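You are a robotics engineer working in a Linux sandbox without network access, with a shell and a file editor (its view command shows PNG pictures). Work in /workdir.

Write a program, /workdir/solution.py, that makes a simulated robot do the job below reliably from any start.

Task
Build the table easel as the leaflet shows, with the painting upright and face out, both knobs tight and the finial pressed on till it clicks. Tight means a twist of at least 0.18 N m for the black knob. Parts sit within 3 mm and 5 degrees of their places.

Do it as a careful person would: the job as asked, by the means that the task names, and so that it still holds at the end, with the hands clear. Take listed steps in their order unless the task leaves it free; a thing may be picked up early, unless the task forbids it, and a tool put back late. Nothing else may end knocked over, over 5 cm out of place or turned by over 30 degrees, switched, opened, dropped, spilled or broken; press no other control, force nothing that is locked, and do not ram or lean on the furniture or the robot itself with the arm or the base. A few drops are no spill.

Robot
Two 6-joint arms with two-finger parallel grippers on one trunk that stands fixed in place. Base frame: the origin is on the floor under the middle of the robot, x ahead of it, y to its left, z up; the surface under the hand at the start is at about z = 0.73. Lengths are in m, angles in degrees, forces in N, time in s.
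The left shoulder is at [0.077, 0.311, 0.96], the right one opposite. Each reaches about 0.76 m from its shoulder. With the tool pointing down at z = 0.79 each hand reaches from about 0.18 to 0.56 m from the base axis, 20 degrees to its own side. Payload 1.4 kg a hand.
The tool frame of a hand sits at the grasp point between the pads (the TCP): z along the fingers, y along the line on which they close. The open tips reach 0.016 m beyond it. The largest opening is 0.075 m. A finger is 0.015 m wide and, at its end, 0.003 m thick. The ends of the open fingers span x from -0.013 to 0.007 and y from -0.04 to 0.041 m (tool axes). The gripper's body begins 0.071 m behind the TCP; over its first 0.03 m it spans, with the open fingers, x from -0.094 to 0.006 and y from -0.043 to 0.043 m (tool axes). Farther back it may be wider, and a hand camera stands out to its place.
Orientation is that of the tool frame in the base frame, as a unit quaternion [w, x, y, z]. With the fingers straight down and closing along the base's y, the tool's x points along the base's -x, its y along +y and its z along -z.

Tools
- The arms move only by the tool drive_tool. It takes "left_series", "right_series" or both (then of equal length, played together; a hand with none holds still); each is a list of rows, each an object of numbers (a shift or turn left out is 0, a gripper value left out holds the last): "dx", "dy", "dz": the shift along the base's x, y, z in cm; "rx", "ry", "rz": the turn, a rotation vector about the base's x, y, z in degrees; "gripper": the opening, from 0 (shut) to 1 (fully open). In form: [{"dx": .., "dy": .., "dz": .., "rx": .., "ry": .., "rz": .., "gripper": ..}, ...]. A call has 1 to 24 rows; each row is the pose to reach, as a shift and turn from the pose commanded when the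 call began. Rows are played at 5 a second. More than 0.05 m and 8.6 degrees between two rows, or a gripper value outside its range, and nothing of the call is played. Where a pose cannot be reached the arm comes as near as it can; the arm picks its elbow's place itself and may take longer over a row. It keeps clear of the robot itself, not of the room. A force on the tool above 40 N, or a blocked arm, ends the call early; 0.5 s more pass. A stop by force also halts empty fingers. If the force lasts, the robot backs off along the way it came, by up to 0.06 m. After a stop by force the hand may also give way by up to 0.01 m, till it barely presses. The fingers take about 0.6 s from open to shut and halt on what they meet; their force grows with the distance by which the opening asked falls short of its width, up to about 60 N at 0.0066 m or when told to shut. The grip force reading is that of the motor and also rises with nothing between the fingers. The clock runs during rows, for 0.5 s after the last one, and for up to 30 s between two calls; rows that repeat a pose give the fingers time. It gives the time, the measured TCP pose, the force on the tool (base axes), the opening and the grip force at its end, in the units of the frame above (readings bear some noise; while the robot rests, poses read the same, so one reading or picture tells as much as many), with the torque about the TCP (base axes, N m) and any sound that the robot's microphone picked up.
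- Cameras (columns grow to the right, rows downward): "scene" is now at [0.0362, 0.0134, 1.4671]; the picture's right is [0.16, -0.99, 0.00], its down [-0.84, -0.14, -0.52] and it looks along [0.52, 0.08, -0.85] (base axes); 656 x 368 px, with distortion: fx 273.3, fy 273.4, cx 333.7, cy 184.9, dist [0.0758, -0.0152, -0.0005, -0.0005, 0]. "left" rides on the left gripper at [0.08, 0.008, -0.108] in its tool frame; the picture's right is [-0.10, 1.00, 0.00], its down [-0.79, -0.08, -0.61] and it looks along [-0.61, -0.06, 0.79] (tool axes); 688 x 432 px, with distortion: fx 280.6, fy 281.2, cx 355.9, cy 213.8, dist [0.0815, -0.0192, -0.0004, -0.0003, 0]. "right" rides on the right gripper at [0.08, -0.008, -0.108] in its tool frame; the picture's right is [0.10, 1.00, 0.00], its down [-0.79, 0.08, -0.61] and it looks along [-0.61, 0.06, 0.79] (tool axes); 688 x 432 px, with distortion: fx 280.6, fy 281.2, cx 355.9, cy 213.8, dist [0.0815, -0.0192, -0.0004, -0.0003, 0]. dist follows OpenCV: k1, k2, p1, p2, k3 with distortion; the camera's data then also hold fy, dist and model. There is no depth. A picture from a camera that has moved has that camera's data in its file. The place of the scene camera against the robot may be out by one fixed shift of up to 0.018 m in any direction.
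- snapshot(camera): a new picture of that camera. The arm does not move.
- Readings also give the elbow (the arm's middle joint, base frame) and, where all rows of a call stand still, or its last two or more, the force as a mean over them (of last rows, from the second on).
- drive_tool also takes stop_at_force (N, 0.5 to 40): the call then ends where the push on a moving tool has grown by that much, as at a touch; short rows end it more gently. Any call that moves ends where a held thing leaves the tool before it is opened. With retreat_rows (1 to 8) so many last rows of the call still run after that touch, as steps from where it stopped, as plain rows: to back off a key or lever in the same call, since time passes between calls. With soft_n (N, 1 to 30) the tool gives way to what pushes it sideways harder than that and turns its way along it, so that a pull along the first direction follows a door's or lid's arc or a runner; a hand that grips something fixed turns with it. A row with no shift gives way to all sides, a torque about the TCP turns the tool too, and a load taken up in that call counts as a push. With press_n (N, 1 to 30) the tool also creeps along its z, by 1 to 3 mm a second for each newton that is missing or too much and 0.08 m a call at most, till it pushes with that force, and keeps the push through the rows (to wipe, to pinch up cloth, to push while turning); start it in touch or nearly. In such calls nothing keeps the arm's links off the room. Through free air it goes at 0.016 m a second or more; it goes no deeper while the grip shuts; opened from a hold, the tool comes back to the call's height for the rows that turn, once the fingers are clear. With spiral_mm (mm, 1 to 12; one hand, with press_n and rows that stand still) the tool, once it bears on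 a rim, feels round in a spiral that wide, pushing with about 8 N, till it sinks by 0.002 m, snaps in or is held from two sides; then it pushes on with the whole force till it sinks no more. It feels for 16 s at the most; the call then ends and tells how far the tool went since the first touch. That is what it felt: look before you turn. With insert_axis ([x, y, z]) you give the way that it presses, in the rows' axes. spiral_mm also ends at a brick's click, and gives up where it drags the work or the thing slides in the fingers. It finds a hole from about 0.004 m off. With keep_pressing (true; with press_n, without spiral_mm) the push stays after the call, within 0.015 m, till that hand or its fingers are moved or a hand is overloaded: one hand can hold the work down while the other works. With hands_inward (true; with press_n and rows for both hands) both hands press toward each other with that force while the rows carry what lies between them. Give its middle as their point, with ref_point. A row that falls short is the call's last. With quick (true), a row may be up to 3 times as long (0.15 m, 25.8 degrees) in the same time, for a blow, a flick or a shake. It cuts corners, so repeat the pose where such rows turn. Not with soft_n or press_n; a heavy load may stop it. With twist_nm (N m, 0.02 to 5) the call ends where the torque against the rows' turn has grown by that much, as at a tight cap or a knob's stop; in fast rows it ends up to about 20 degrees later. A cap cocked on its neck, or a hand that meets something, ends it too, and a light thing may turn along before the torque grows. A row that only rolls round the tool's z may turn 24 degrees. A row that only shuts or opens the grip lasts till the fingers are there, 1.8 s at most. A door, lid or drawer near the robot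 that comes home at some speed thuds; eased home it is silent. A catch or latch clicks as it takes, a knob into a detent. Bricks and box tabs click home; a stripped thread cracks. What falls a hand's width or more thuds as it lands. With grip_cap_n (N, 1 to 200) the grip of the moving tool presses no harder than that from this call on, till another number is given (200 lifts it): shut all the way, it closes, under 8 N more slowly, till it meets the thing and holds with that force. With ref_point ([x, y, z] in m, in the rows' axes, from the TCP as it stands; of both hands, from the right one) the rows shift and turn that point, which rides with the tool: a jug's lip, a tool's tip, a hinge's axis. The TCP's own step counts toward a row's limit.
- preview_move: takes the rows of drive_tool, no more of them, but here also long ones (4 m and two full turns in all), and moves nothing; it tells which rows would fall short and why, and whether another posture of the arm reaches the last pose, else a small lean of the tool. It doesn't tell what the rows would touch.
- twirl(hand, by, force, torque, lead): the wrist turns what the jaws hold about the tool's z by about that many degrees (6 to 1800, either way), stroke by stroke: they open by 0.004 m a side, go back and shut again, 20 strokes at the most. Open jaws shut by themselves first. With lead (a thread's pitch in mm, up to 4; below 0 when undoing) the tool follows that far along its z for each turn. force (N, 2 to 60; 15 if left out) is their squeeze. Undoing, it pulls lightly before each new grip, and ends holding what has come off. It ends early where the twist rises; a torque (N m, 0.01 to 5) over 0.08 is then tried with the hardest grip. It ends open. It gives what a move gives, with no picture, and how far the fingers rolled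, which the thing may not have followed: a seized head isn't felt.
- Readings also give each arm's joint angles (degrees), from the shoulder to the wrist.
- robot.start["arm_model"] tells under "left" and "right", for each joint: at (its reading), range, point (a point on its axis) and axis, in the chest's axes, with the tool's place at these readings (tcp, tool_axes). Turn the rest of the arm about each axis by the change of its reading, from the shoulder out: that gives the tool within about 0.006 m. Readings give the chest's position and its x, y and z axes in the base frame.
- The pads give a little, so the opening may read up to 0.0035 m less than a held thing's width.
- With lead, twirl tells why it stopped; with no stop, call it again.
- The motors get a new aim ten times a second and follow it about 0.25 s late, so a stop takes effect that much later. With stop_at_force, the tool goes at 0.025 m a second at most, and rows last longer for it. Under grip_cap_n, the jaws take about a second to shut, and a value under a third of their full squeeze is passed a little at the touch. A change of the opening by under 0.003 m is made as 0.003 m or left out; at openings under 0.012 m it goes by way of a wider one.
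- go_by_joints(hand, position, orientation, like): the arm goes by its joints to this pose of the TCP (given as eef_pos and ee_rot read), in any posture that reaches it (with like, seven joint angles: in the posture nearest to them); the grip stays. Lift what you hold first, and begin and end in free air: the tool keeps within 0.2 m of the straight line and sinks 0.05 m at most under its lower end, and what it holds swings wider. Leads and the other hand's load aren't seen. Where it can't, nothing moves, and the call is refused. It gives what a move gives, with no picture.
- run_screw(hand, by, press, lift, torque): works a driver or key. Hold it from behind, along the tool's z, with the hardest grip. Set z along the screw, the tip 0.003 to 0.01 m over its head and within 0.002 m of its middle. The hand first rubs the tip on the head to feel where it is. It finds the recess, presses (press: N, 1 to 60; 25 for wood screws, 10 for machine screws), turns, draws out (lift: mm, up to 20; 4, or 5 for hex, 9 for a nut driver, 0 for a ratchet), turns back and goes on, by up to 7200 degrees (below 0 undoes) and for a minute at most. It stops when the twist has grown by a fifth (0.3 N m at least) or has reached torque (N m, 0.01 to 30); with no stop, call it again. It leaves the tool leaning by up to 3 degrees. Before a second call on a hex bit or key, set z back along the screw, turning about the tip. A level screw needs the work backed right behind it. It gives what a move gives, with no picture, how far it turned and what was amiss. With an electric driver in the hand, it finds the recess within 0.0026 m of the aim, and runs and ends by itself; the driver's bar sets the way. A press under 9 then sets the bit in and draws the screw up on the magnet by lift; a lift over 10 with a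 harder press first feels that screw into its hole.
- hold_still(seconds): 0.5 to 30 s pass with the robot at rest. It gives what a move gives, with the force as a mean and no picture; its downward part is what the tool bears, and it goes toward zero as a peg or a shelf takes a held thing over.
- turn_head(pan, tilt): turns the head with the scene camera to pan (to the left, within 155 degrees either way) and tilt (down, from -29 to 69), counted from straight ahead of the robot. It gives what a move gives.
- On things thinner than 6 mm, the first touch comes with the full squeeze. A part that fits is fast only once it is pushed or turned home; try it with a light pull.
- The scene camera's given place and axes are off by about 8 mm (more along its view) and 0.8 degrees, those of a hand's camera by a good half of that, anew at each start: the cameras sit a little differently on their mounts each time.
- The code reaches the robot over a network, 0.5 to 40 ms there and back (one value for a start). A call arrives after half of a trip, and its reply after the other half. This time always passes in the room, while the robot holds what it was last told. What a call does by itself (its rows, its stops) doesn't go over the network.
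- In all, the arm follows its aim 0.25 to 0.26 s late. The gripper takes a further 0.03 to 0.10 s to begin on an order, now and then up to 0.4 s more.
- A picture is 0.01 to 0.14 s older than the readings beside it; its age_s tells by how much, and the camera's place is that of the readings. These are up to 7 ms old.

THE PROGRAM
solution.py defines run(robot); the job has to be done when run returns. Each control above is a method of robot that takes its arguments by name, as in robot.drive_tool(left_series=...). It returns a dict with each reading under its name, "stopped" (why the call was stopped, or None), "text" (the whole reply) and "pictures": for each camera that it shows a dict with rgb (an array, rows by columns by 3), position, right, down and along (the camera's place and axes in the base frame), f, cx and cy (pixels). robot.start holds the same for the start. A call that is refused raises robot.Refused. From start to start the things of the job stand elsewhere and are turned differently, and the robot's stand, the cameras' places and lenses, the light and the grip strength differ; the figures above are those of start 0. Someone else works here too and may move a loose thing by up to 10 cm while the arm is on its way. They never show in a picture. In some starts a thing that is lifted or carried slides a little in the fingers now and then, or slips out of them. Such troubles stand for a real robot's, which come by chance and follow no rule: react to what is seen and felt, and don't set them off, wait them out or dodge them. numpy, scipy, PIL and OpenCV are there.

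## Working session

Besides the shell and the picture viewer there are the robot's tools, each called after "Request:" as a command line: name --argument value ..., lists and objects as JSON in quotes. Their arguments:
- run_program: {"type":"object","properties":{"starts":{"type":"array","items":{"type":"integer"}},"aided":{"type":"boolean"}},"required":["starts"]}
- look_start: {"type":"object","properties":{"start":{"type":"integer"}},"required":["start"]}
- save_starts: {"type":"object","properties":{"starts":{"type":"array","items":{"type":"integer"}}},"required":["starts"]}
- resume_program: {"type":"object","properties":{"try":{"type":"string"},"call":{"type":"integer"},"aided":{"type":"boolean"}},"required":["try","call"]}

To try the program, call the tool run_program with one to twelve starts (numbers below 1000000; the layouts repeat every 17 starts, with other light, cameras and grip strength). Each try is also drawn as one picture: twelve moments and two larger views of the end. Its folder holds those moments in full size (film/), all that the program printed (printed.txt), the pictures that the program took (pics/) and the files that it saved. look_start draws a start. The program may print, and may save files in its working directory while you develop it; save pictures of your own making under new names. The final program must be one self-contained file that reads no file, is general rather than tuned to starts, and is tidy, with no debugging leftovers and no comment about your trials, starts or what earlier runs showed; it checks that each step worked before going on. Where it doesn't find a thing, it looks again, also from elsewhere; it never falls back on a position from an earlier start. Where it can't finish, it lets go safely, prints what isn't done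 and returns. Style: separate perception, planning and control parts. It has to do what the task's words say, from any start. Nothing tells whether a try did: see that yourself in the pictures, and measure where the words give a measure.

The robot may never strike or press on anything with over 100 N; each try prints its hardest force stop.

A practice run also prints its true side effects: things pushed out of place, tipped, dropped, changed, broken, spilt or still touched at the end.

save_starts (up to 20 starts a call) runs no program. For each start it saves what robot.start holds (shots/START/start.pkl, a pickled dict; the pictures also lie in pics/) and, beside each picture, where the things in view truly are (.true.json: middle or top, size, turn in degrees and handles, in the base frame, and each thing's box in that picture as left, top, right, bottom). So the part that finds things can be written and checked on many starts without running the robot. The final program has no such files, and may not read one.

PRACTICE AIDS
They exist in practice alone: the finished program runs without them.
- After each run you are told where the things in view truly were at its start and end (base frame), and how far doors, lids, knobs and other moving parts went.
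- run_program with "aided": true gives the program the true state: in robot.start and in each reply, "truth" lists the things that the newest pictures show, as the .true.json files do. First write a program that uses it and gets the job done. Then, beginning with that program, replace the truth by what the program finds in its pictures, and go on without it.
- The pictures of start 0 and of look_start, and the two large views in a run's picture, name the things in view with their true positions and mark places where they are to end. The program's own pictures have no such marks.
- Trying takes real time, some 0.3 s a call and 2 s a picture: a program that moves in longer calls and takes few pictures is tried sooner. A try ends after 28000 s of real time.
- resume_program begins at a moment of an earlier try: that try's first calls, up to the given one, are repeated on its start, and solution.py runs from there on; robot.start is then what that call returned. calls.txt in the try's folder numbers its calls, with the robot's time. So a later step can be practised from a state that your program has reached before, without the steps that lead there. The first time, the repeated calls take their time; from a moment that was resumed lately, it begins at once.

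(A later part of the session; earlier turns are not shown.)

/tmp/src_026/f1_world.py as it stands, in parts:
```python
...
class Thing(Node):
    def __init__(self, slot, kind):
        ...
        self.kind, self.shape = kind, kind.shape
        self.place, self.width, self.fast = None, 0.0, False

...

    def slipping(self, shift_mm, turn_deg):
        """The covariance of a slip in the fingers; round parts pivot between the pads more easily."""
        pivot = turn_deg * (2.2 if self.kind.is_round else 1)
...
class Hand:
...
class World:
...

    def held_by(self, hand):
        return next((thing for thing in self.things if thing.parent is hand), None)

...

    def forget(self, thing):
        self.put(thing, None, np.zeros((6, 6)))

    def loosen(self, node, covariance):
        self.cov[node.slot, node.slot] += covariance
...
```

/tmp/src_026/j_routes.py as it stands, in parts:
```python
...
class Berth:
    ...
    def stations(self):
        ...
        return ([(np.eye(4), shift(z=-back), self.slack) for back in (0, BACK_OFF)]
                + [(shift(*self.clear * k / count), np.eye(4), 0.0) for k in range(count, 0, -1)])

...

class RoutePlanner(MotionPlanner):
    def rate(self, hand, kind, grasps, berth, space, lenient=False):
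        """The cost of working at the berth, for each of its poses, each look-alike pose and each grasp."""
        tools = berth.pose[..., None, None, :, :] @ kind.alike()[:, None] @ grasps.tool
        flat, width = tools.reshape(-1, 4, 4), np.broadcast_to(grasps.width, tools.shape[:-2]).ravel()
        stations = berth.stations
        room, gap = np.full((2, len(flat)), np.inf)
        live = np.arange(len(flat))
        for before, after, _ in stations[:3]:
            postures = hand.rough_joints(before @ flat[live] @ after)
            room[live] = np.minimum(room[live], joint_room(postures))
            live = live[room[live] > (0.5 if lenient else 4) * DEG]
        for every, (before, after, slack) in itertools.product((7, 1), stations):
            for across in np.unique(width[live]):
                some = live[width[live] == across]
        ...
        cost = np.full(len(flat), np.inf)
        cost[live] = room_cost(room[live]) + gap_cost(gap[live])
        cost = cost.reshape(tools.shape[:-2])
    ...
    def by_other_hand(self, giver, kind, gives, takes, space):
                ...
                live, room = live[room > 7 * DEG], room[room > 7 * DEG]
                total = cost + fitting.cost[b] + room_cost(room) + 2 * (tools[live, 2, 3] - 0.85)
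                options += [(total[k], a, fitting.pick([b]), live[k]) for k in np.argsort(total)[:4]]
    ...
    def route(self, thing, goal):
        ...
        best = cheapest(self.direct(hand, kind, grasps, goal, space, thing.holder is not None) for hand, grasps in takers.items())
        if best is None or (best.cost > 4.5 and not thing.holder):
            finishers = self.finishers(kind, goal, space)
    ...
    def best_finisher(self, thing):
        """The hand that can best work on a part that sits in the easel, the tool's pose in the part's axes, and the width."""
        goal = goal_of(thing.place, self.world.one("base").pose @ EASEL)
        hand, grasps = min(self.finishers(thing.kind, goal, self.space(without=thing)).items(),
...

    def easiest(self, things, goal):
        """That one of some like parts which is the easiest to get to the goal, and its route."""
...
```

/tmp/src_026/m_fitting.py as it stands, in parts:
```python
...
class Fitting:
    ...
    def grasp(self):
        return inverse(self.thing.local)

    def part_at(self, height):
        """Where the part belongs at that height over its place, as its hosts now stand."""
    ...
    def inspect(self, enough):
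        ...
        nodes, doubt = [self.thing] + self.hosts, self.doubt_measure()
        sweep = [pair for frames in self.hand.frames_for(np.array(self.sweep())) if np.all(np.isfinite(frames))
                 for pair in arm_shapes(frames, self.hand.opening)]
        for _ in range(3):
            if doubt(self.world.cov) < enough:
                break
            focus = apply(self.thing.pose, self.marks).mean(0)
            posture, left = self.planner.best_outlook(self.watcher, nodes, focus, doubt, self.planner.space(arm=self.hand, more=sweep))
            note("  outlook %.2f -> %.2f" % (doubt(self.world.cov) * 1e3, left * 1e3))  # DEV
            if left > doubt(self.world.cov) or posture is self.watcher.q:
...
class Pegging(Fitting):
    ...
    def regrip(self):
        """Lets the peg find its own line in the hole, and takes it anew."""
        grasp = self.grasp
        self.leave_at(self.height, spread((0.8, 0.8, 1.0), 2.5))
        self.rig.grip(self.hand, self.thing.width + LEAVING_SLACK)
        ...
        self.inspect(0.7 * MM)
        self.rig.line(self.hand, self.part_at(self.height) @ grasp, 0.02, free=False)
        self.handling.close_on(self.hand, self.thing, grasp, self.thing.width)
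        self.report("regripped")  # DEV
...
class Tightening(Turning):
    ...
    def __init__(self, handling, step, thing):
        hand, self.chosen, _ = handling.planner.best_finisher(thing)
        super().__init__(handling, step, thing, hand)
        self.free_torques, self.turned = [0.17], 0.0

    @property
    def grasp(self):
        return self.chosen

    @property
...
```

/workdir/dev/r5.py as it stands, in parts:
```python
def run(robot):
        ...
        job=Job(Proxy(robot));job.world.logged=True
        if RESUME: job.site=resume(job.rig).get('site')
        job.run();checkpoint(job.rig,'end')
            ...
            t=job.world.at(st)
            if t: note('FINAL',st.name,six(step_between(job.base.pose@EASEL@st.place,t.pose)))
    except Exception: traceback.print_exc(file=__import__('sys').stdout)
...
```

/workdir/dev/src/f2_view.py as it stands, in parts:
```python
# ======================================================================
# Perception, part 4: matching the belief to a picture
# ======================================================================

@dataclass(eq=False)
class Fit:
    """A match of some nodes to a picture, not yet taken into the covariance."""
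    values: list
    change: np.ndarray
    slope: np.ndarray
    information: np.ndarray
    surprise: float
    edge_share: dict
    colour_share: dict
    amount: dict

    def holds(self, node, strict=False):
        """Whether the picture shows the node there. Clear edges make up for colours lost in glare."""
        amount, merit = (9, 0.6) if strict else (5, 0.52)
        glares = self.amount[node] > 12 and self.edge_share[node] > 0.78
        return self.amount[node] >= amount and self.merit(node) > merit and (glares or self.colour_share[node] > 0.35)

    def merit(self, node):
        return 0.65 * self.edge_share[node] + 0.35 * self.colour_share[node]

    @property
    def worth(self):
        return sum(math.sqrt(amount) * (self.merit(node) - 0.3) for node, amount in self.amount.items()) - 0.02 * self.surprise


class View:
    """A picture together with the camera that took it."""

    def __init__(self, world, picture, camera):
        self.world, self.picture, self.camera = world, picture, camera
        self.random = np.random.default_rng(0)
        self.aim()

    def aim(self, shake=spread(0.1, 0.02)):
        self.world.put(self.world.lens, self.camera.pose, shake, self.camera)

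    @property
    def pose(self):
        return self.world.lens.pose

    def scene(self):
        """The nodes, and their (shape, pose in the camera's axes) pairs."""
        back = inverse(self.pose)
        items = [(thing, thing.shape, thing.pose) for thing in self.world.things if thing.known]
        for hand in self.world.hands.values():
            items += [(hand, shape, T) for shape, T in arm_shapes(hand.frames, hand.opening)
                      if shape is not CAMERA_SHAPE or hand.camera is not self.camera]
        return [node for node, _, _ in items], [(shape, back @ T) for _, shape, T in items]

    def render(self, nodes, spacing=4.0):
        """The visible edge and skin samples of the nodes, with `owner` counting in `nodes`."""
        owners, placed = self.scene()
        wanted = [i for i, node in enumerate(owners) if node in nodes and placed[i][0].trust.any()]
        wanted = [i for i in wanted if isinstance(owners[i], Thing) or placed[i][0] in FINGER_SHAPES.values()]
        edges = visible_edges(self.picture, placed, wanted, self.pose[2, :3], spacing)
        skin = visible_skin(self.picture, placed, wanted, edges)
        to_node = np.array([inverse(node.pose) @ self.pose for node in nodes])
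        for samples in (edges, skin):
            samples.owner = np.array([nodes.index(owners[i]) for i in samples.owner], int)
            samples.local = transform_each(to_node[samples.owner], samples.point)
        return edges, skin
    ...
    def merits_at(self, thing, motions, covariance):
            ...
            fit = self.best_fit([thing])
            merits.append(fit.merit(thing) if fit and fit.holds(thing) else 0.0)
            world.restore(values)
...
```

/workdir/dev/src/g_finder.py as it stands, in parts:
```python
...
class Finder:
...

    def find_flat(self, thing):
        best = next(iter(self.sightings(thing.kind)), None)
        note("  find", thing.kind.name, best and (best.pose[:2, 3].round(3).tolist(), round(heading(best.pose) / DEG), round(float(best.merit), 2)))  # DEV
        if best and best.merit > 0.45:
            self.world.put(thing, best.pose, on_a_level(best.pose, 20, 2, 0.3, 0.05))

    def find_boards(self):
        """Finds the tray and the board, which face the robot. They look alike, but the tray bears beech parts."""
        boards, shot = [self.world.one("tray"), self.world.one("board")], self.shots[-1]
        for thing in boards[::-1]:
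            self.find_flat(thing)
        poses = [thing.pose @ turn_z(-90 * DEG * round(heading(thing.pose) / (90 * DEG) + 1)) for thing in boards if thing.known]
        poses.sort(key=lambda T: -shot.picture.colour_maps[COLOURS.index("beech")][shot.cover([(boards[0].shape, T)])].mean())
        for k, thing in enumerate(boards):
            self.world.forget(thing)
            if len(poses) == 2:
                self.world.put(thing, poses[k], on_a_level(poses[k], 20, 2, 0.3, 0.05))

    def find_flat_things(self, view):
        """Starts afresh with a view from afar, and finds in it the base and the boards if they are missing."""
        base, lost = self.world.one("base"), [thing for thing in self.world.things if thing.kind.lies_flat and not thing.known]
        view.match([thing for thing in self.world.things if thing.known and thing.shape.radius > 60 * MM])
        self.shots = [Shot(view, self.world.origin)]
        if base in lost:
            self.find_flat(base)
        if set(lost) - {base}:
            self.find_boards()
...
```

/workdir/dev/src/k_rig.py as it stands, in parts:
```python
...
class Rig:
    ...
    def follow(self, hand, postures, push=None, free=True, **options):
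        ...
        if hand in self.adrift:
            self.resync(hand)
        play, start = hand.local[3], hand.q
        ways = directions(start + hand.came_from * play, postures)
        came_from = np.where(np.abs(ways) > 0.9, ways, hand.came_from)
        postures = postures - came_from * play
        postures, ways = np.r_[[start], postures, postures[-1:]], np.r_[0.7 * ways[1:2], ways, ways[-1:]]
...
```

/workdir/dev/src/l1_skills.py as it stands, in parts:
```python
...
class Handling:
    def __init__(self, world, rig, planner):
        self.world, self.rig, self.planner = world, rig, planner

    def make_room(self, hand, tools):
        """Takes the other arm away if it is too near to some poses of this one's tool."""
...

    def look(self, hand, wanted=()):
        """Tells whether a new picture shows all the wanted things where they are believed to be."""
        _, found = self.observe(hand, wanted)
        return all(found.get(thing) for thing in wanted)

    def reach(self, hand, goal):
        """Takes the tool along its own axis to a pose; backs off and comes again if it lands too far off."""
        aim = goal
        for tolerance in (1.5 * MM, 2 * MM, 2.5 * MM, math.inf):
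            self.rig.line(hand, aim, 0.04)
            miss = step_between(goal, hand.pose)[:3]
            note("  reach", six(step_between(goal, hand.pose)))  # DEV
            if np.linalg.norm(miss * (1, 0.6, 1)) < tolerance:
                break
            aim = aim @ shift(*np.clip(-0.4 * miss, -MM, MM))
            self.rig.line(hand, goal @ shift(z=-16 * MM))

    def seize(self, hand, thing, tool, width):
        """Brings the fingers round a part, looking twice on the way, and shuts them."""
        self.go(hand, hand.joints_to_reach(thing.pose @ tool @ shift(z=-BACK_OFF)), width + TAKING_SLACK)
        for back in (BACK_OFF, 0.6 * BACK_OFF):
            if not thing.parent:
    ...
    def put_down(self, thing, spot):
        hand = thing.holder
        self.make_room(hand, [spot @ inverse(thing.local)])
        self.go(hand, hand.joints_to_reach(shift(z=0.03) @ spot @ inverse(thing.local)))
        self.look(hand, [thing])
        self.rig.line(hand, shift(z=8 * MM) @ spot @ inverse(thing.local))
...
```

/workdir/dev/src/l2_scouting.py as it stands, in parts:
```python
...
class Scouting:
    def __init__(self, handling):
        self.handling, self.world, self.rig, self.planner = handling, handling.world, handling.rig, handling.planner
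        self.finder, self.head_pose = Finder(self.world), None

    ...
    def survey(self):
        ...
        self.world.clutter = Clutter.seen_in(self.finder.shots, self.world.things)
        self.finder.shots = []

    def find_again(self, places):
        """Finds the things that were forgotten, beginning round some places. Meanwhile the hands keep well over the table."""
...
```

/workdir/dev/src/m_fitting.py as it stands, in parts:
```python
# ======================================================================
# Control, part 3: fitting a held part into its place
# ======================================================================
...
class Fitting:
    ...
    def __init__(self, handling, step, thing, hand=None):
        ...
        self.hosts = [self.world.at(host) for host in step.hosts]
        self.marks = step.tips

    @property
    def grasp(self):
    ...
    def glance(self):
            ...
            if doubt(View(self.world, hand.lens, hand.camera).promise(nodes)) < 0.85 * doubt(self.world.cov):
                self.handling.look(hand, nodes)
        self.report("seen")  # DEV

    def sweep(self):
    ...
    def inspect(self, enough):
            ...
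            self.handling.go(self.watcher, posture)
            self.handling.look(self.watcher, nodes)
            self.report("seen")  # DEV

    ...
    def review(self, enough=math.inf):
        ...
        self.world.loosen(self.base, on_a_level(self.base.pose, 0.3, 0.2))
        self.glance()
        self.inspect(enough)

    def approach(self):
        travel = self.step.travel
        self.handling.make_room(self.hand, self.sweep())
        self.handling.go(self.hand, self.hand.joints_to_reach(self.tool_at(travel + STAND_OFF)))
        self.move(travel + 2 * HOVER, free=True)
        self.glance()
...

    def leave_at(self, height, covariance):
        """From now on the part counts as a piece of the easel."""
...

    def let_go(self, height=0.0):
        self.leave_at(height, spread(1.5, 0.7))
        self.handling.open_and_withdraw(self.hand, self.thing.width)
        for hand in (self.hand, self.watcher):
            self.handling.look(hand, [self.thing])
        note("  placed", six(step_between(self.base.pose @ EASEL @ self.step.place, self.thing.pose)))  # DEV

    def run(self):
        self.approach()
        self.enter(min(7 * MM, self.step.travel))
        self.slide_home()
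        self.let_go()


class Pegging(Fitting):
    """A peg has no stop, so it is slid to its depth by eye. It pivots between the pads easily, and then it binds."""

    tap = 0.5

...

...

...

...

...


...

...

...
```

```bash
cd /workdir/dev; cat > ed.py <<'E'
def sub(f,a,b,n=1):
    s=open('/workdir/dev/src/'+f).read(); assert s.count(a)>=1,(f,a); assert n==0 or s.count(a)==n,(f,a,s.count(a)); open('/workdir/dev/src/'+f,'w').write(s.replace(a,b))
def cut(f,a,b,new):
    """replace from marker a up to (not including) marker b"""
    s=open('/workdir/dev/src/'+f).read(); assert s.count(a)==1,(f,a,s.count(a)); i=s.index(a); j=len(s) if b is None else s.index(b,i+len(a)); open('/workdir/dev/src/'+f,'w').write(s[:i]+new+s[j:])
E
python - <<'E'
from ed import *
# ---- perception
sub('f2_view.py','merits.append(fit.merit(thing) if fit and fit.holds(thing) else 0.0)','merits.append(fit.merit(thing) if fit and fit.amount[thing] >= 9 else 0.0)')
sub('f1_world.py','self.place, self.width, self.fast = None, 0.0, False','self.place, self.width, self.fast, self.way_round_known = None, 0.0, False, False')
sub('f1_world.py','''    def forget(self, thing):
        self.put(thing, None, np.zeros((6, 6)))
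''','''    def forget(self, thing):
        self.put(thing, None, np.zeros((6, 6)))
        thing.way_round_known = False
''')
sub('f1_world.py','''    def slipping(self, shift_mm, turn_deg):
''','''    @property
    def off_its_place(self):
        """How far a part of the easel is from where it belongs on its host."""
        host = self.hosts[0]
        return np.linalg.norm(self.middle - apply(host.pose @ inverse(host.place.place) @ self.place.place, self.shape.middle))

    def slipping(self, shift_mm, turn_deg):
''') if False else None
sub('f1_world.py','''    def held_by(self, hand):
''','''    def misplacement(self, step):
        """How far a step's part is from where it belongs on its hosts."""
        places = [self.at(host).pose @ inverse(host.place) @ step.place for host in step.hosts]
        return np.linalg.norm(self.at(step).middle - np.mean([apply(T, step.kind.shape.middle) for T in places], 0))

    def held_by(self, hand):
''')
cut('g_finder.py','    def find_flat(self, thing):','    def find_boards(self):','''    def find_flat(self, thing):
        best = next(iter(self.sightings(thing.kind)), None)
        note("  find", thing.kind.name, best and (best.pose[:2, 3].round(3).tolist(), round(heading(best.pose) / DEG), round(float(best.merit), 2)))  # DEV
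        if best and best.merit > 0.45:
            self.world.put(thing, best.pose, on_a_level(best.pose, 20, 2, 0.3, 0.05))

    def find_easel(self, view):
        """Tries the base, with all that is built on it, wherever there seems to be a base."""
        base, best = self.world.one("base"), (0.0, None)
        easel = [thing for thing in self.world.things if thing.root is base and thing.shape.radius > 60 * MM]
        for sighting, quarters in itertools.product(self.sightings(base.kind), range(4)):
            T = sighting.pose @ turn_z(quarters * 90 * DEG)
            self.world.put(base, T, on_a_level(T, 8, 4, 0.3, 0.05))
            fit = view.best_fit(easel)
            if fit and fit.holds(base):
                best = max(best, (fit.worth, fit.values[self.world.nodes.index(base)]), key=lambda pair: pair[0])
        self.world.forget(base)
        note("  find easel", best[1] is not None and (best[1][:2, 3].round(3).tolist(), round(heading(best[1]) / DEG), round(float(best[0]), 2)))  # DEV
        if best[1] is not None:
            T = shift(*best[1][:2, 3], TABLE_Z) @ turn_z(heading(best[1]))
            self.world.put(base, T, on_a_level(T, 20, 2, 0.3, 0.05))

''')
sub('g_finder.py','            self.find_flat(base)\n','            self.find_easel(view)\n')
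# ---- planning
sub('j_routes.py','''                + [(shift(*self.clear * k / count), np.eye(4), 0.0) for k in range(count, 0, -1)])''','''                + [(shift(*self.clear * k / count), np.eye(4), 0.0) for k in range(count, -1, -1)])''')
sub('j_routes.py','''class RoutePlanner(MotionPlanner):
''','''class RoutePlanner(MotionPlanner):
    def __init__(self, world):
        super().__init__(world)
        self.failures = []

    def dislike(self, hand, tools):
        """An extra cost for poses of the tool near those at which the hand has failed."""
        cost = np.zeros(len(tools))
        for failed in (tool for who, tool in self.failures if who is hand):
            apart = (tools - failed)[:, :3] / (0.5, 0.5, 0.5, 15 * MM)
            cost += 4 * np.exp(-np.sum(apart ** 2, (1, 2)))
        return np.minimum(cost, 7.5)

''')
sub('j_routes.py','cost[live] = room_cost(room[live]) + gap_cost(gap[live])','cost[live] = room_cost(room[live]) + gap_cost(gap[live]) + self.dislike(hand, flat[live])')
sub('j_routes.py','room_cost(room) + 2 * (tools[live, 2, 3] - 0.85)','room_cost(room) + 2 * (tools[live, 2, 3] - 0.85) + self.dislike(taker, second[live])')
sub('j_routes.py','if best is None or (best.cost > 4.5 and not thing.holder):','if best is None or best.cost > (8.5 if thing.holder else 4.5):')
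cut('j_routes.py','        goal = goal_of(thing.place, self.world.one("base").pose @ EASEL)','    def easiest(','''        goal, space = goal_of(thing.place, self.world.one("base").pose @ EASEL), self.space(without=thing)
        best = cheapest(self.direct(hand, thing.kind, grasps_of(thing.kind), goal, space, False) for hand in self.world.hands.values())
        if best is None:
            raise Setback(f"no hand can reach the {thing.place.name}")
        return best.hand, inverse(goal.pose) @ best.pose @ best.grasp.tool[0], best.grasp.width[0]

''')
# ---- rig
sub('k_rig.py','''            self.resync(hand)
            raise Stopped(f"the {hand.name} arm did not get where it was sent")
''','''            self.resync(hand)
            passed = np.linalg.norm((postures - hand.q) * JOINT_REACH, axis=1).argmin()
            self.follow(hand, postures[passed::-1][:5], free=False)
            raise Stopped(f"the {hand.name} arm did not get where it was sent")
''')
# ---- skills
sub('l1_skills.py','''        self.world, self.rig, self.planner = world, rig, planner
''','''        self.world, self.rig, self.planner = world, rig, planner
        self.attempt = None
''')
cut('l1_skills.py','    def look(self, hand, wanted=()):','    def reach(','''    def look(self, hand, wanted=()):
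        """Gives those of the wanted things that a new picture shows where they are believed to be."""
        view, found = self.observe(hand, wanted)
        for thing in wanted:
            if thing in found and not (thing.way_round_known or thing.place):
                self.check_way_round(view, thing)
        return {thing for thing in wanted if found.get(thing)}

    def check_way_round(self, view, thing):
        ways, doubt = thing.kind.ways_round, spread(1.5, 1)
        merits = view.merits_at(thing, ways, doubt)
        thing.way_round_known = merits[0] > merits[1:].max(initial=0) + 0.06
        note("  ways", merits.round(2)) if len(ways) > 1 else None  # DEV
        if merits.max() > max(0.75, merits[0] + 0.06):
            self.world.relabel(thing, ways[merits.argmax()])
            self.world.loosen(thing, doubt)
            self.attempt = None
            raise Setback(f"the {thing.kind.name} is another way round than it seemed")

''')
sub('l1_skills.py','''        self.go(hand, hand.joints_to_reach(thing.pose @ tool @ shift(z=-BACK_OFF)), width + TAKING_SLACK)
''','''        self.attempt = hand, thing.pose @ tool
        self.go(hand, hand.joints_to_reach(thing.pose @ tool @ shift(z=-BACK_OFF)), width + TAKING_SLACK)
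''')
sub('l1_skills.py','''        hand = thing.holder
        self.make_room(hand, [spot @ inverse(thing.local)])
''','''        hand = thing.holder
        self.attempt = hand, spot @ inverse(thing.local)
        self.make_room(hand, [spot @ inverse(thing.local)])
''')
# ---- scouting
sub('l2_scouting.py','self.finder, self.head_pose = Finder(self.world), None','self.finder, self.head_pose, self.surveyed = Finder(self.world), None, False')
sub('l2_scouting.py','''        self.finder.shots = []

    def find_again''','''        self.finder.shots, self.surveyed = [], True
        checkpoint(self.rig, "surveyed")  # DEV

    def find_again''')
s=open('src/l2_scouting.py').read().rstrip('\n')+'''

    def check_base(self):
        """Looks with the head's camera whether the base still stands where it is believed."""
        view, base = self.head_view(self.head_pose or HEAD_POSES[0]), self.world.one("base")
        TRACE.append(("head", dump(self.world), self.rig.robot.count))  # DEV
        note("  head #%d" % self.rig.robot.count, view.amounts([base])[base].round(), view.merits_at(base, [np.eye(4)], base.surprises))  # DEV
        if not base.holder and view.amounts([base])[base] > 20 and view.merits_at(base, [np.eye(4)], base.surprises)[0] < 0.5:
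            raise Missing(base)

    def catch_up(self, places):
        """Makes sure that all things are known; those that were lost were last at these places."""
        if not self.surveyed:
            self.survey()
        elif self.unknown:
            self.find_again(places)
        else:
            self.check_base()
'''
open('src/l2_scouting.py','w').write(s)
E
python - <<'E'
from ed import *
f='m_fitting.py'
sub(f,'# Control, part 3: fitting','# Control, part 4: fitting')
sub(f,'# Control, part 4: screwing','# Control, part 5: screwing')
sub(f,'''        self.marks = step.tips

''','''        self.marks, self.seen = step.tips, set()

''')
sub(f,'''                self.handling.look(hand, nodes)
        self.report("seen")  # DEV
''','''                self.seen |= self.handling.look(hand, nodes)
        self.report("seen")  # DEV
''')
sub(f,'''            self.handling.look(self.watcher, nodes)
''','''            self.seen |= self.handling.look(self.watcher, nodes)
''')
sub(f,'''        self.glance()
        self.inspect(0.45 * MM)

''','''        self.glance()
        self.inspect(0.45 * MM)
        if self.seen.isdisjoint(self.hosts):
            raise Missing(self.base)
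        if self.thing not in self.seen:
            raise Missing(self.thing)

''')
cut(f,'    def let_go(self, height=0.0):','class Pegging','''    def let_go(self, height=0.0):
        """Opens the hand, and makes sure that the part stays."""
        self.leave_at(height, spread(1.5, 0.7))
        self.handling.open_and_withdraw(self.hand, self.thing.width)
        self.seen = self.handling.look(self.hand, [self.thing]) | self.handling.look(self.watcher, [self.thing])
        self.inspect(1.0 * MM)
        note("  placed", six(step_between(self.base.pose @ EASEL @ self.step.place, self.thing.pose)), "%.1f" % (self.world.misplacement(self.step) * 1e3))  # DEV
        if self.thing not in self.seen:
            self.find_on_its_way(max(height, 0.3 * self.step.travel))

    def find_on_its_way(self, highest):
        """Looks for a part that was let go anywhere from its place up to some height."""
        heights = np.arange(0, highest + 5 * MM, 6 * MM)
        doubt = spread_at(self.thing.pose, frame(self.out, (0.6, 0.7, 0.4), self.thing.middle), spread((1, 1, 3), 1.5))
        for hand in (self.hand, self.watcher):
            view = View(self.world, self.rig.picture(hand.name), hand.camera)
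            view.check([thing for thing in self.world.things if thing.root is self.base and thing is not self.thing])
            merits = view.merits_at(self.thing, [inverse(self.thing.pose) @ self.placed_at(height) for height in heights], doubt)
            note("  on its way", merits.round(2))  # DEV
            if merits.max() > 0.62:
                self.leave_at(heights[merits.argmax()], doubt)
                view.match([self.thing])
                return
        raise Missing(self.thing)

    def break_off(self, setback):
        """After a setback, a part that is well in is left there, and one that is not is drawn clear."""
        if not self.thing.holder or np.abs(self.offsets).max() > 8 * MM or self.height > self.step.travel + STAND_OFF:
            return
        if isinstance(setback, Slipped) or self.height < self.step.travel - 5 * MM:
            self.let_go(max(self.height, 0.0))
            raise Setback(str(setback))
        self.move(self.step.travel + STAND_OFF)

    def put_in(self):
        self.approach()
        self.enter(min(7 * MM, self.step.travel))

    def finish(self):
        self.slide_home()
        self.let_go()

    def run(self, is_in=False):
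        self.handling.attempt = self.hand, self.tool_at(0)
        try:
            if not is_in:
                self.put_in()
            self.finish()
        except Setback as setback:
            self.break_off(setback)
            raise


''')
cut(f,'    def leave_at(self, height, covariance):','    def let_go(','''    def placed_at(self, height):
        """The pose in which the part would rest at that height."""
        return self.part_at(height) @ inverse(self.step.lifted(0)) @ self.step.place

    def leave_at(self, height, covariance):
        """From now on the part counts as a piece of the easel."""
        self.world.put(self.thing, self.placed_at(height), covariance, self.base, self.base)
        self.thing.place = self.step

''')
cut(f,'''    def run(self):
        clicks = self.rig.clicks''','''        for force in (3, 3, 8''','''    def put_in(self):
        self.approach()
        self.enter(4 * MM)

    def finish(self):
''')
sub(f,'''            if self.rig.clicks > clicks:
                self.let_go()
                self.thing.fast = True
                return
''','''            if self.rig.clicks > self.clicks_before:
                self.thing.fast = True
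                return self.let_go()
''')
sub(f,'''    """The finial is pushed on till it clicks."""

''','''    """The finial is pushed on till it clicks."""

    def __init__(self, *arguments):
        super().__init__(*arguments)
        self.clicks_before = self.rig.clicks

''')
sub(f,'''        good = joint_room(postures) > 7 * DEG
''','''        good = joint_room(postures) > 7 * DEG
        if self.thing.holder:
            above = np.array([self.tool_at(self.step.travel + STAND_OFF, spin) for spin in spins])
            good &= joint_room(self.hand.joints_to_reach(above)) > 1.5 * DEG
''')
cut(f,'''    def run(self):
        self.world.relabel(self.thing, turn_z(-self.spins()[0]))''','''        for _ in range(6):
            self.move(travel + HOVER''','''    def put_in(self):
        spins = self.spins()
        self.world.relabel(self.thing, turn_z(-spins[0]))
        self.approach()
        travel, end = self.step.travel, spins[-1] - spins[0]
''')
sub(f,'''                    return self.let_go(self.height)
''','''                    return
''')
sub(f,'''does not take the thread")

''','''does not take the thread")

    def finish(self):
        self.let_go(self.height)

''')
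cut(f,'''    @property
    def holds_against(self):''','    def leave(self):','''    @property
    def twist(self):
        """By how much the torque is over that of the knob's free turning."""
        return self.torque - np.median(self.free_torques)

    def turn_on(self, start, end, per_row):
        """Turns the gripped knob; tells whether it met with resistance."""
        try:
            self.stroke(start, end, self.height - 0.5 * MM, per_row, opening=0.0, twist_nm=0.22)
            resisted = self.twist > self.TIGHT / 2
        except Stopped as stop:
            note("  ", stop, "T %.2f" % self.torque)  # DEV
            resisted = True
        if abs(self.hand.opening - self.thing.width) > 4 * MM:
            raise Setback(f"the fingers slid off the {self.step.name}")
        angle = (start - end) / 2 - wrap(self.spin - (start + end) / 2)
        self.turned += max(angle, 10 * DEG)
        self.free_torques += [] if resisted else [self.torque]
        self.thing.local = self.thing.local @ shift(z=-THREAD_PITCH * angle / (2 * math.pi))
        self.world.loosen(self.thing, spread((0.1, 0.1, 0.07), 0.1))
        return resisted

    def is_tight(self):
        """Turns on a little, slowly: the knob must hold against that."""
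        start = self.spin
        for angle in (2.5, 4.5, 6.5, 9):
            self.stroke(self.spin, start - angle * DEG, self.height, 1.5 * DEG)
            if self.twist > self.TIGHT:
                return True
        return False

    def screw_down(self, spins):
        """A tight knob takes the whole easel along, so near the seat the strokes are made slowly and in short pieces."""
        for count in itertools.count():
            self.stroke(spins.mean() + wrap(self.spin - spins.mean()), spins[0], self.height, opening=self.thing.width + TAKING_SLACK)
            if count % 3 == 0:
                self.review()
            piece, per_row = (65 * DEG, SPIN_STEP) if self.height > 2.8 * MM else (24 * DEG, 3.5 * DEG)
            for start, end in itertools.pairwise(np.linspace(spins[0], spins[-1], 1 + math.ceil(np.ptp(spins) / piece))):
                if self.turn_on(start, end, per_row) and self.is_tight():
                    return
            if self.turned > 9 * 2 * math.pi:
                raise Setback(f"the {self.step.name} does not come tight")

''')
sub(f,'''    def run(self):
        spins = self.spins()
        entries''','''    def run(self):
        self.handling.attempt = self.hand, self.tool_at(0)
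        spins = self.spins()
        entries''')
sub(f,'if self.height > 2 * MM:','if self.height > 2.5 * MM:')
open('src/n_job.py','w').write('''# ======================================================================
# Control, part 6: the whole job
# ======================================================================

class Job:
    TRIES = 7

    def __init__(self, robot):
        self.world = World()
        self.rig, self.planner = Rig(robot, self.world), SitePlanner(self.world)
        self.handling = Handling(self.world, self.rig, self.planner)
        self.scouting = Scouting(self.handling)
        self.base, self.site, self.last_places = self.world.one("base"), None, []

    def is_done(self, step, tolerance=2.3 * MM):
        thing = self.world.at(step)
        if not (thing and thing.known and all(map(self.world.at, step.hosts))):
            return False
        if step.kind.name in ("knob", "finial"):
            return thing.fast
        return not step.hosts or self.world.misplacement(step) < tolerance

    def stand_base(self, step):
        """Sets the base where the arms reach all of the easel."""
        if self.site is None:
            self.site = self.planner.site()
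        off = step_between(self.site, self.base.pose)
        if self.base.holder or np.linalg.norm(off[:3]) > 8 * MM or np.linalg.norm(off[3:]) > 4 * DEG:
            self.handling.put_down(self.base, self.handling.bring(self.base, resting(self.site, step.kind)))
        self.base.place = step

    def fit(self, step):
        """Fits a step's part, or sets right one that is in but not at its place."""
        thing, fitting = self.world.at(step), FITTINGS.get(step.kind.name, Fitting)
        if not thing:
            spare = [thing for thing in self.world.all(step.kind.name) if not thing.place]
            goal = goal_of(step, self.base.pose @ EASEL)
            thing = next((thing for thing in spare if thing.holder), None) or self.planner.easiest(spare, goal)[0]
            self.world.relabel(thing, inverse(self.handling.bring(thing, goal)) @ goal.pose)
            checkpoint(self.rig, "holding " + step.name, site=self.site)  # DEV
            fitting(self.handling, step, thing).run()
        elif fitting is not Threading and not self.is_done(step):
            hand, tool, width = self.planner.best_finisher(thing)
            self.handling.seize(hand, thing, tool, width)
            fitting(self.handling, step, thing).run(is_in=True)
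        if fitting is Threading and not thing.fast:
            checkpoint(self.rig, "threaded", site=self.site)  # DEV
            Tightening(self.handling, step, thing).run()
        if not self.is_done(step):
            raise Setback(f"the {step.name} is not at its place")

    def recover(self, setback):
        """Notes what has failed, and forgets a thing that is not where it was believed to be."""
        if self.handling.attempt and not isinstance(setback, Slipped):
            self.planner.failures.append(self.handling.attempt)
        self.handling.attempt = None
        thing = setback.thing if isinstance(setback, Missing) else None
        hand = thing and thing.holder
        if hand and not isinstance(setback, Slipped) and abs(hand.opening - thing.width) < 4.5 * MM:
            self.handling.shake(hand, 3, 5)
        elif thing:
            self.last_places = [thing.middle]
            if hand:
                self.world.forget(thing)
                self.handling.open_and_withdraw(hand, thing.width)
            self.scouting.park_hands()
            self.world.forget(thing)
            thing.place = thing.place if thing is self.base else None

    def work_at(self, step):
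        """Does a step, if need be in several tries."""
        setback, self.planner.failures = None, []
        for _ in range(self.TRIES):
            note("STEP", step.name)  # DEV
            try:
                if setback:
                    self.recover(setback)
                self.scouting.catch_up(self.last_places)
                (self.fit if step.hosts else self.stand_base)(step)
                checkpoint(self.rig, step.name, site=self.site)  # DEV
                return
            except Setback as trouble:
                setback = trouble
                print(f"{step.name}: {setback}")
                note("SETBACK", setback)  # DEV
        if not (self.world.at(step) and self.base.known):
            raise setback

    def look_back(self):
        """Looks once more at the parts that only friction keeps at their places."""
        self.scouting.check_base()
        steps = [step for step in STEPS if step.kind.name in ("peg", "painting")]
        for thing in map(self.world.at, steps):
            self.world.loosen(thing, thing.surprises)
        for step, hand in itertools.product(steps, self.world.hands.values()):
            Fitting(self.handling, step, self.world.at(step), hand).inspect(1.0 * MM)

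    def build(self):
        for step in STEPS:
            if not self.is_done(step):
                self.work_at(step)
        try:
            self.look_back()
        except Setback as setback:
            print(f"last look: {setback}")
        for step in STEPS:
            if not self.is_done(step, 3 * MM):
                self.work_at(step)

    def let_go(self):
        """Puts down whatever a hand still holds, and takes both hands clear."""
        for thing in self.world.things:
            if thing.holder:
                space = self.planner.space(without=thing)
                route = self.planner.by_table(thing.kind, self.planner.takers(thing, space), {}, space)
                if route:
                    self.handling.put_down(thing, route.pose)
        self.scouting.park_hands()

    def run(self):
        for stage in (self.build, self.let_go):
            try:
                stage()
            except Exception as trouble:
                traceback.print_exc(file=__import__("sys").stdout) if not isinstance(trouble, Setback) else None  # DEV
                print(f"Giving up: {trouble}")
        undone = [step.name for step in STEPS if not self.is_done(step, 3 * MM)]
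        print("Not done: " + ", ".join(undone) if undone else "The easel is built.")


def run(robot):
    Job(robot).run()
''')
s=open('r5.py').read().replace("if RESUME: job.site=resume(job.rig).get('site')","if RESUME: job.site=resume(job.rig).get('site');job.scouting.surveyed=True")
s=s.replace("six(step_between(job.base.pose@EASEL@st.place,t.pose)))","six(step_between(job.base.pose@EASEL@st.place,t.pose)),'%.1f'%(job.world.misplacement(st)*1e3))")
open('r5.py','w').write(s)
E
python --version; python build.py r5.py; python -c "import lib"; cat fd1.py | head -40; grep -n "^def \|^class " tools.py
```

```text
Python 3.13.15
3536 lines
from lk import *
def scene_world(start):
    w=World()
    for h in HANDS:
        w.arm_moved(w.hands[h],read_q(start,h),np.zeros(6));w.hands[h].lens=Lens(start['pictures'][h])
    P=Picture(start['pictures']['scene']);w.put(w.head,P.stated_pose,spread((10,10,13),0.6));return w,View(w,P,w.head)
class Room: pose=np.eye(4)
if __name__=='__main__':
  for s in map(int,sys.argv[1:]):
    st=pickle.load(open(f'/workdir/shots/{s}/start.pkl','rb'));w,v=scene_world(st);sh=Shot(v,Room);tr=dict(poses_from_truth(truth_things(s)));t0=time.time();o=f'{s}'
    for n in('base','board','tray'):
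        t=w.one(n);sh.claim([x for x in w.things if x.known]);r=Search(t.kind,[sh],None,np.random.default_rng(0)).run();w.put(t,r[0].pose,on_a_level(r[0].pose,20,2))
        m=min((k for k in(['base'] if n=='base' else['tray','board'])),key=lambda k:np.linalg.norm(tr[k][:3,3]-t.pose[:3,3]))
        o+=f" | {m} {r[0].merit:.2f}/{r[1].merit if len(r)>1 else 0:.2f} {((t.pose-tr[m])[:2,3]*1e3).round()} {wrap(heading(t.pose)-heading(tr[m]))/DEG:.0f}"
    print(o,'%.1fs'%(time.time()-t0))
7:def read_q(r,h): return joints_for(h,from_quaternion(r[h+'_ee_rot'],r[h+'_eef_pos']))
8:def truth_pose(t):
14:def draw(view,nodes=None,z=1.0,centre=None,size=None,gam=0.8,marks=None):
27:def truth_things(s):
32:def poses_from_truth(things):
38:def truth_world(s):
```

```bash
cd /workdir/dev; python - <<'E'
from ed import *
f='m_fitting.py'
sub(f,'self.marks, self.seen = step.tips, set()','self.marks, self.seen, self.open_grasp = step.tips, set(), None')
sub(f,'''        return inverse(self.thing.local)

    def part_at''','''        """The tool's pose in the part's axes, also while the fingers are open round it."""
        return inverse(self.thing.local) if self.thing.holder else self.open_grasp

    def part_at''')
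sub(f,'''        sweep = [pair for frames in self.hand.frames_for(np.array(self.sweep())) if np.all(np.isfinite(frames))
                 for pair in arm_shapes(frames, self.hand.opening)]
        for _ in range(3):
            if doubt(self.world.cov) < enough:
                break
''','''        for _ in range(3):
            if doubt(self.world.cov) < enough:
                break
            postures = [] if self.grasp is None else self.hand.frames_for(np.array(self.sweep()))
            sweep = [pair for frames in postures if np.all(np.isfinite(frames)) for pair in arm_shapes(frames, self.hand.opening)]
''')
sub(f,'''        grasp = self.grasp
        self.leave_at(self.height, spread((0.8, 0.8, 1.0), 2.5))''','''        self.open_grasp = self.grasp
        self.leave_at(self.height, spread((0.8, 0.8, 1.0), 2.5))''')
sub(f,'''        self.rig.line(self.hand, self.part_at(self.height) @ grasp, 0.02, free=False)
        self.handling.close_on(self.hand, self.thing, grasp, self.thing.width)''','''        self.rig.line(self.hand, self.tool_at(self.height), 0.02, free=False)
        self.handling.close_on(self.hand, self.thing, self.grasp, self.thing.width)''')
sub(f,'''        self.leave_at(height, spread(1.5, 0.7))
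        self.handling.open''','''        self.leave_at(height, spread(1.5, 0.7))
        self.open_grasp = None
        self.handling.open''')
sub(f,'''        hand, self.chosen, _ = handling.planner.best_finisher(thing)
        super().__init__(handling, step, thing, hand)
        self.free_torques, self.turned = [0.17], 0.0

    @property
    def grasp(self):
        return self.chosen
''','''        hand, grasp, _ = handling.planner.best_finisher(thing)
        super().__init__(handling, step, thing, hand)
        self.open_grasp, self.free_torques, self.turned = grasp, [0.17], 0.0
''')
sub(f,'''        for hand in (self.hand, self.watcher):
            view = View(self.world, self.rig.picture(hand.name), hand.camera)''','''        in_view = False
        for hand in (self.hand, self.watcher):
            view = View(self.world, self.rig.picture(hand.name), hand.camera)''')
sub(f,'''                view.match([self.thing])
                return
        raise Missing(self.thing)
''','''                view.match([self.thing])
                return
            in_view |= merits[0] > 0
        if in_view:
            raise Missing(self.thing)
''')
sub(f,'''        self.move(self.step.travel + STAND_OFF)

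''','''        self.rig.line(self.hand, shift(*self.out * (self.step.travel + STAND_OFF - self.height)) @ self.hand.pose, 0.03, free=False)

''')
E
python build.py r5.py; cat site3.py | head -30; cat sv2.py | head -30
```

```text
3537 lines
from tools import *
import sys,lib
for s in map(int,sys.argv[1:]):
    w=truth_world(s);P=SitePlanner(w);t0=time.time();L=[];lib.note=lambda *a:L.append(a);miss=[]
    for t in w.things:
        if not t.known: miss.append(t.kind.name);w.put(t,shift(.45,w.one('board').pose[1,3]-0.03*len(miss),TABLE_Z+.006)@t.kind.rests[0],spread(1,1))
    n=len(P.free_sites());S=P.site();L.clear();c=P.rehearse(S);b=w.one('base').pose
    print(s,'base',b[:2,3],round(heading(b)/DEG),'n',n,miss,'site',S[:2,3],round(heading(S)/DEG),'%.0f %.0fs'%(c,time.time()-t0),'\n     ',' '.join(a[1].split()[-1][:4]+':'+a[2]+a[3][0]+{'goal':'','other hand':'H','table':'T'}[a[4]] if len(a)>2 else str(a[1]) for a in L),flush=True)
"""sv2.py RUN...: replays the survey's pictures through the finder"""
from sv import *
def replay(run):
    L=looks(run);fs=files(run);w=World();ns=sorted(L);st=pickle.load(open(f'/workdir/shots/{int(run.split("start")[1])%17}/start.pkl','rb'))
    d=L[ns[0]][2]
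    for k,h in w.hands.items():
        w.arm_moved(h,PARKED.copy(),np.zeros(6));h.lens=Lens.__new__(Lens);h.lens.__dict__.update(d['hands'][k][4])
    P=load_picture(next(f for n,f in sorted(fs.items()) if 'scene' in f));w.put(w.head,P.stated_pose,spread((10,10,13),0.6));F=Finder(w);F.find_flat_things(View(w,P,w.head))
    last=int(sorted(glob.glob(f'/workdir/runs/{run}/cp*.pkl'))[0][-8:-4])
    for n in ns:
        if n>last: break
        for k,h in w.hands.items():
            q,cf,h.opening,_,_=L[n][2]['hands'][k];w.arm_moved(h,q,cf)
        h=w.hands[L[n][1]];v=View(w,load_picture(fs[n]),h.camera)
        if w.doubt(h.camera,h)[1,1]>(0.4*MM)**2: v.match_fingers()
        F.keep(v,v.check([t for t in w.things if t.known and np.linalg.norm(t.middle-v.pose[:3,3])<0.4+t.shape.radius]))
    return w,F
if __name__=='__main__':
    ims=[]
    for run in sys.argv[1:]:
        w,F=replay(run);t0=time.time();print(F.find_parts(0.62),'%.0f s'%(time.time()-t0));compare(w,int(run.split('start')[1]))
        w.clutter=Clutter.seen_in(F.shots[:1],w.things[:0]+[t for t in w.things if t.kind.lies_flat]).raised();ims.append(clutter_picture(w))
        w.clutter=Clutter.seen_in(F.shots,w.things);ims.append(clutter_picture(w))
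    sheet(ims,'/tmp/cl.png',2,1.0)
```

```bash
cd /workdir/dev; cat > fd2.py <<'E'
from fd1 import *
import lib
lib.note=lambda *a:None
for s in map(int,sys.argv[1:]):
    st=pickle.load(open(f'/workdir/shots/{s}/start.pkl','rb'));w,v=scene_world(st);tr=dict(poses_from_truth(truth_things(s)));t0=time.time()
    Finder(w).find_flat_things(v);o=str(s)
    for n in('base','board','tray'):
        t=w.one(n); o+=f" | {n} "+(f"{((t.pose-tr[n])[:2,3]*1e3).round()} {wrap(heading(t.pose)-heading(tr[n]))/DEG:.0f}" if t.known else 'none')
    print(o,'%.1fs'%(time.time()-t0),flush=True)
E
(python fd2.py $(seq 0 16) > /tmp/o1.txt 2>&1; python sv2.py 026_start1 026_start4 2>&1 | grep -v "find" > /tmp/o3.txt) & timeout 560 python site3.py 0 1 2 3 4 5 6 7 8 > /tmp/o2.txt 2>&1; wait; cat /tmp/o1.txt /tmp/o2.txt /tmp/o3.txt | cut -c1-260
```

```text
0 | base [-7. -1.] -1 | board [-11.   0.] -1 | tray [-3. -2.] -1 2.9s
1 | base [  6. -21.] 0 | board [  8. -20.] -0 | tray [ 10. -22.] -0 2.2s
2 | base [ 15. -10.] -1 | board [14. -9.] -0 | tray [ 34. -12.] -1 2.9s
3 | base [5. 9.] -0 | board [0. 9.] -1 | tray [10.  8.] -1 4.7s
4 | base [21.  8.] -0 | board [21.  9.] -1 | tray [31. 25.] -1 2.0s
5 | base [-5. -7.] -1 | board [-8. -7.] -1 | tray [ 2. -8.] -1 3.1s
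6 | base [10. -4.] 0 | board [10. -3.] -0 | tray [ 12. -16.] -0 2.0s
7 | base [  6. -12.] -1 | board [  1. -11.] -1 | tray [ 10. -13.] -1 4.1s
8 | base [9. 6.] 1 | board [11.  8.] 1 | tray [7. 6.] 1 2.7s
9 | base [1. 5.] 0 | board [1. 9.] -0 | tray [4. 5.] -0 3.7s
10 | base [-11.   0.] -0 | board [-11.   1.] -0 | tray [-4. -0.] -1 3.2s
11 | base [4. 4.] 1 | board [4. 4.] 0 | tray [1. 3.] -0 6.2s
12 | base [ 12. -21.] -1 | board [  8. -22.] -1 | tray [ 21. -24.] -1 5.6s
13 | base [-5.  8.] 0 | board [-3.  9.] -0 | tray [-3.  7.] -0 6.8s
14 | base [25.  6.] 0 | board [27.  6.] -0 | tray [29.  5.] 0 4.1s
15 | base [ -8. -11.] 0 | board [  0. -10.] 1 | tray [ -9. -20.] 1 3.8s
16 | base [-6. -6.] 1 | board [-1. -6.] -1 | tray [-3. -8.] -0 2.5s
0 base [0.54 0.11] -178 n 415 [] site [0.42 0.06] -168 41 54s 
      base:0.3l mast:0.7l upri:0.8l upri:0.9l peg:2.8l peg:2.8l ledg:9.8lH pain:0.7r hold:5.8rH rail:1.0l coll:2.5r coll:2.5r knob:3.5r knob:3.2r fini:3.1r
1 base [0.52 0.06] 80 n 335 ['knob'] site [0.42 0.06] -168 39 44s 
      base:0.3l mast:0.8l upri:0.9l upri:1.0l peg:2.8l peg:2.8l ledg:7.7lH pain:0.7r hold:5.8rH rail:1.0l coll:2.5l coll:2.5r knob:3.6r knob:3.2r fini:3.2r
2 base [0.53 0.  ] 9 n 1010 [] site [ 0.32 -0.06] 168 49 55s 
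      base:1.9lT mast:1.3l upri:1.5l upri:4.1lH peg:4.8rH peg:5.1rH ledg:8.7lH pain:0.8r hold:5.5rH rail:0.9l coll:2.5r coll:2.6r knob:3.0r knob:3.2r fini:2.8r
3 base [0.41 0.16] 179 n 177 [] site [0.32 0.15] -156 54 34s 
      base:0.1l mast:3.8lH upri:1.0l upri:3.9lH peg:2.7l peg:3.9l ledg:15.7lT pain:0.8r hold:5.0rH rail:1.9l coll:2.5l coll:2.5r knob:3.6r knob:3.2r fini:2.9r
4 base [ 0.47 -0.03] -74 n 439 [] site [0.38 0.  ] 180 39 25s 
      base:0.7r mast:0.8l upri:0.9l upri:0.8l peg:3.0l peg:3.3l ledg:8.6lH pain:0.7r hold:5.6rH rail:0.9l coll:2.5r coll:2.6r knob:3.0r knob:3.0r fini:2.6r
5 base [0.5  0.07] -80 n 430 [] site [0.44 0.03] 180 339 66s 
      base:2.1lT mast:1.0l upri:1.1l upri:1.0l peg:3.0l peg:3.1l ledg:8.9lH pain:0.8r hold:5.8rH rail:0.8l coll:2.5r coll:2.6r knob:3.4r knob:3.0r no hand can reach the finial
6 base [0.55 0.1 ] 2 n 718 [] site [0.36 0.03] 180 43 31s 
      base:1.9lT mast:0.7l upri:0.7l upri:0.9l peg:3.4l peg:5.2rH ledg:9.2lH pain:0.8r hold:5.5rH rail:1.0l coll:2.6r coll:2.6r knob:3.1r knob:3.0r fini:2.3r
7 base [0.51 0.11] 6 n 369 [] site [0.42 0.06] -168 42 27s 
      base:2.0lT mast:0.7l upri:0.8l upri:0.9l peg:2.8l peg:2.8l ledg:10.1lH pain:0.7r hold:5.8rH rail:1.0l coll:2.6r coll:2.6l knob:3.6r knob:3.2r fini:2.4r
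8 base [0.45 0.08] -86 n 397 [] site [0.42 0.06] -168 1109 24s 
      base:0.4r mast:1.3l upri:1.0l upri:1.1l peg:2.7l peg:2.7l no hand can reach the ledge
[array([ 0.36, -0.4 ,  0.74]), array([ 0.57, -0.36,  0.74])] 37 s
   [-9. -3. -0.] upright 1,0,0 t90/90; upright 1,-0,-0 t90/90; mast 1,1,-0 t90/90; peg 0,0,-0 t90/90; peg 0,0,0 t90/90; ledge 2,1,-1 t5/6; painting 0,-1,0 t1/0; holder 0,0,-0 t180/180; rail 1,-0,-0 t0/0; collar 0,-0,0 t0/0; collar 0,-0,0 t0/0; knob 0,-1,-0 t0/
[array([ 0.54, -0.41,  0.79]), array([ 0.64, -0.24,  0.75]), array([ 0.62, -0.24,  0.74]), array([ 0.58, -0.23,  0.75]), array([0.37, 0.55, 0.74]), array([ 0.38, -0.32,  0.73])] 30 s
   [ 7. -7. -0.] !!upright 2,13,0 t90/90; !!upright 1,14,0 t90/90; !!mast 2,13,1 t90/90; peg MISSING; peg MISSING; !!ledge 1,13,0 t0/0; painting MISSING; holder MISSING; !!rail 2,12,0 t0/0; collar MISSING; collar MISSING; knob -1,3,-1 t0/0; knob MISSING; finia
```

```bash
cd /workdir/dev; timeout 500 python site3.py 9 10 11 12 > /tmp/o1.txt 2>&1 & timeout 500 python site3.py 13 14 15 16 > /tmp/o2.txt 2>&1; wait; cat /tmp/o1.txt /tmp/o2.txt | cut -c1-260; python - <<'E'
from tools import *
for s in (3,5,8,11,15,16):
    w=truth_world(s)
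    print(s,*['%s(%d,%d,%d h%d)'%(t.kind.name[:4],*(t.middle*1e3),heading(t.pose)/DEG) for t in w.things if t.known and t.kind.name in('ledge','finial','tray','board','painting','holder')])
E
```

```text
9 base [ 0.48 -0.13] -93 n 423 [] site [ 0.32 -0.06] 144 48 64s 
      base:0.4r mast:3.6lH upri:3.9lH upri:4.0rH peg:4.5r peg:4.0r ledg:9.2lH pain:1.0r hold:4.7rH rail:0.9l coll:2.5r coll:2.6r knob:2.6r knob:2.6r fini:2.1r
10 base [0.47 0.02] 100 n 1013 [] site [0.32 0.03] 168 51 48s 
      base:0.2l mast:3.9lH upri:4.0lH upri:4.1lH peg:2.8l peg:3.1l ledg:11.8lH pain:0.8r hold:5.2rH rail:1.3l coll:2.5r coll:2.6r knob:3.1r knob:2.9r fini:2.7r
11 base [0.54 0.04] -88 n 1025 [] site [0.4 0. ] 180 53 51s 
      base:2.3r mast:1.1l upri:1.3l upri:2.2l peg:2.8l peg:3.1l ledg:16.8lT pain:0.7r hold:5.8rH rail:0.9l coll:2.5r coll:2.5r knob:3.2r knob:3.1r fini:4.3r
12 base [0.45 0.02] -86 n 267 [] site [0.36 0.  ] 180 41 53s 
      base:0.4r mast:0.8l upri:1.0l upri:1.4l peg:2.9l peg:3.2l ledg:9.4lH pain:0.7r hold:5.5rH rail:2.2l coll:2.6r coll:2.6r knob:3.2r knob:2.9r fini:2.5r
13 base [ 0.46 -0.03] -88 n 290 [] site [ 0.4  -0.03] 180 43 58s 
      base:0.4r mast:1.0l upri:1.5l upri:4.2rH peg:2.8l peg:3.1l ledg:8.6lH pain:0.7r hold:5.9rH rail:1.1l coll:2.5r coll:2.6r knob:3.3r knob:2.9r fini:1.9r
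14 base [0.5  0.07] -90 n 280 ['collar'] site [0.4  0.06] -168 42 62s 
      base:0.4r mast:1.1l upri:1.1l upri:1.5l peg:3.0l peg:3.1l ledg:9.1lH pain:0.7r hold:6.8rH rail:1.0l coll:2.5r coll:2.5r knob:3.4r knob:3.2r fini:2.3r
15 base [0.39 0.16] 13 n 190 [] site [0.34 0.15] 180 50 43s 
      base:1.7lT mast:2.4l upri:2.6l upri:4.0lH peg:2.8l peg:2.8l ledg:11.6lH pain:1.0r hold:4.8rH rail:1.2l coll:2.4l coll:2.5r knob:2.8r knob:3.2r fini:3.9r
16 base [0.47 0.08] -100 n 617 ['knob'] site [0.38 0.03] 180 336 90s 
      base:0.3r mast:0.9l upri:1.0l upri:0.9l peg:2.9l peg:3.1l ledg:8.8lH pain:0.8r hold:5.6rH rail:0.8l coll:2.6r coll:2.6r knob:3.2r knob:3.0r no hand can reach the finial
3 ledg(608,645,740 h0) pain(530,-202,791 h176) hold(637,-39,746 h86) fini(427,-243,743 h-25) tray(532,436,737 h-85) boar(536,-102,747 h-94)
5 ledg(515,529,751 h-157) pain(530,-318,791 h-176) hold(616,-142,746 h94) fini(593,-281,747 h-126) tray(532,361,737 h-90) boar(523,-218,747 h-85)
8 ledg(615,541,750 h-51) pain(519,-305,791 h177) hold(624,-140,746 h87) fini(400,-324,747 h-121) tray(557,361,737 h-95) boar(524,-205,747 h-93)
11 ledg(635,444,753 h173) pain(583,-359,791 h180) hold(680,-189,746 h90) fini(636,-319,747 h141) tray(570,327,737 h-89) boar(583,-259,747 h-90)
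15 ledg(580,573,754 h4) pain(533,-209,791 h180) hold(630,-39,746 h90) fini(562,-282,741 h-96) tray(531,437,737 h-90) boar(533,-108,747 h-90)
16 ledg(553,525,754 h16) pain(536,-323,791 h-173) hold(612,-143,746 h97) fini(488,-299,747 h-83) tray(519,377,737 h-91) boar(523,-223,747 h-83)
```

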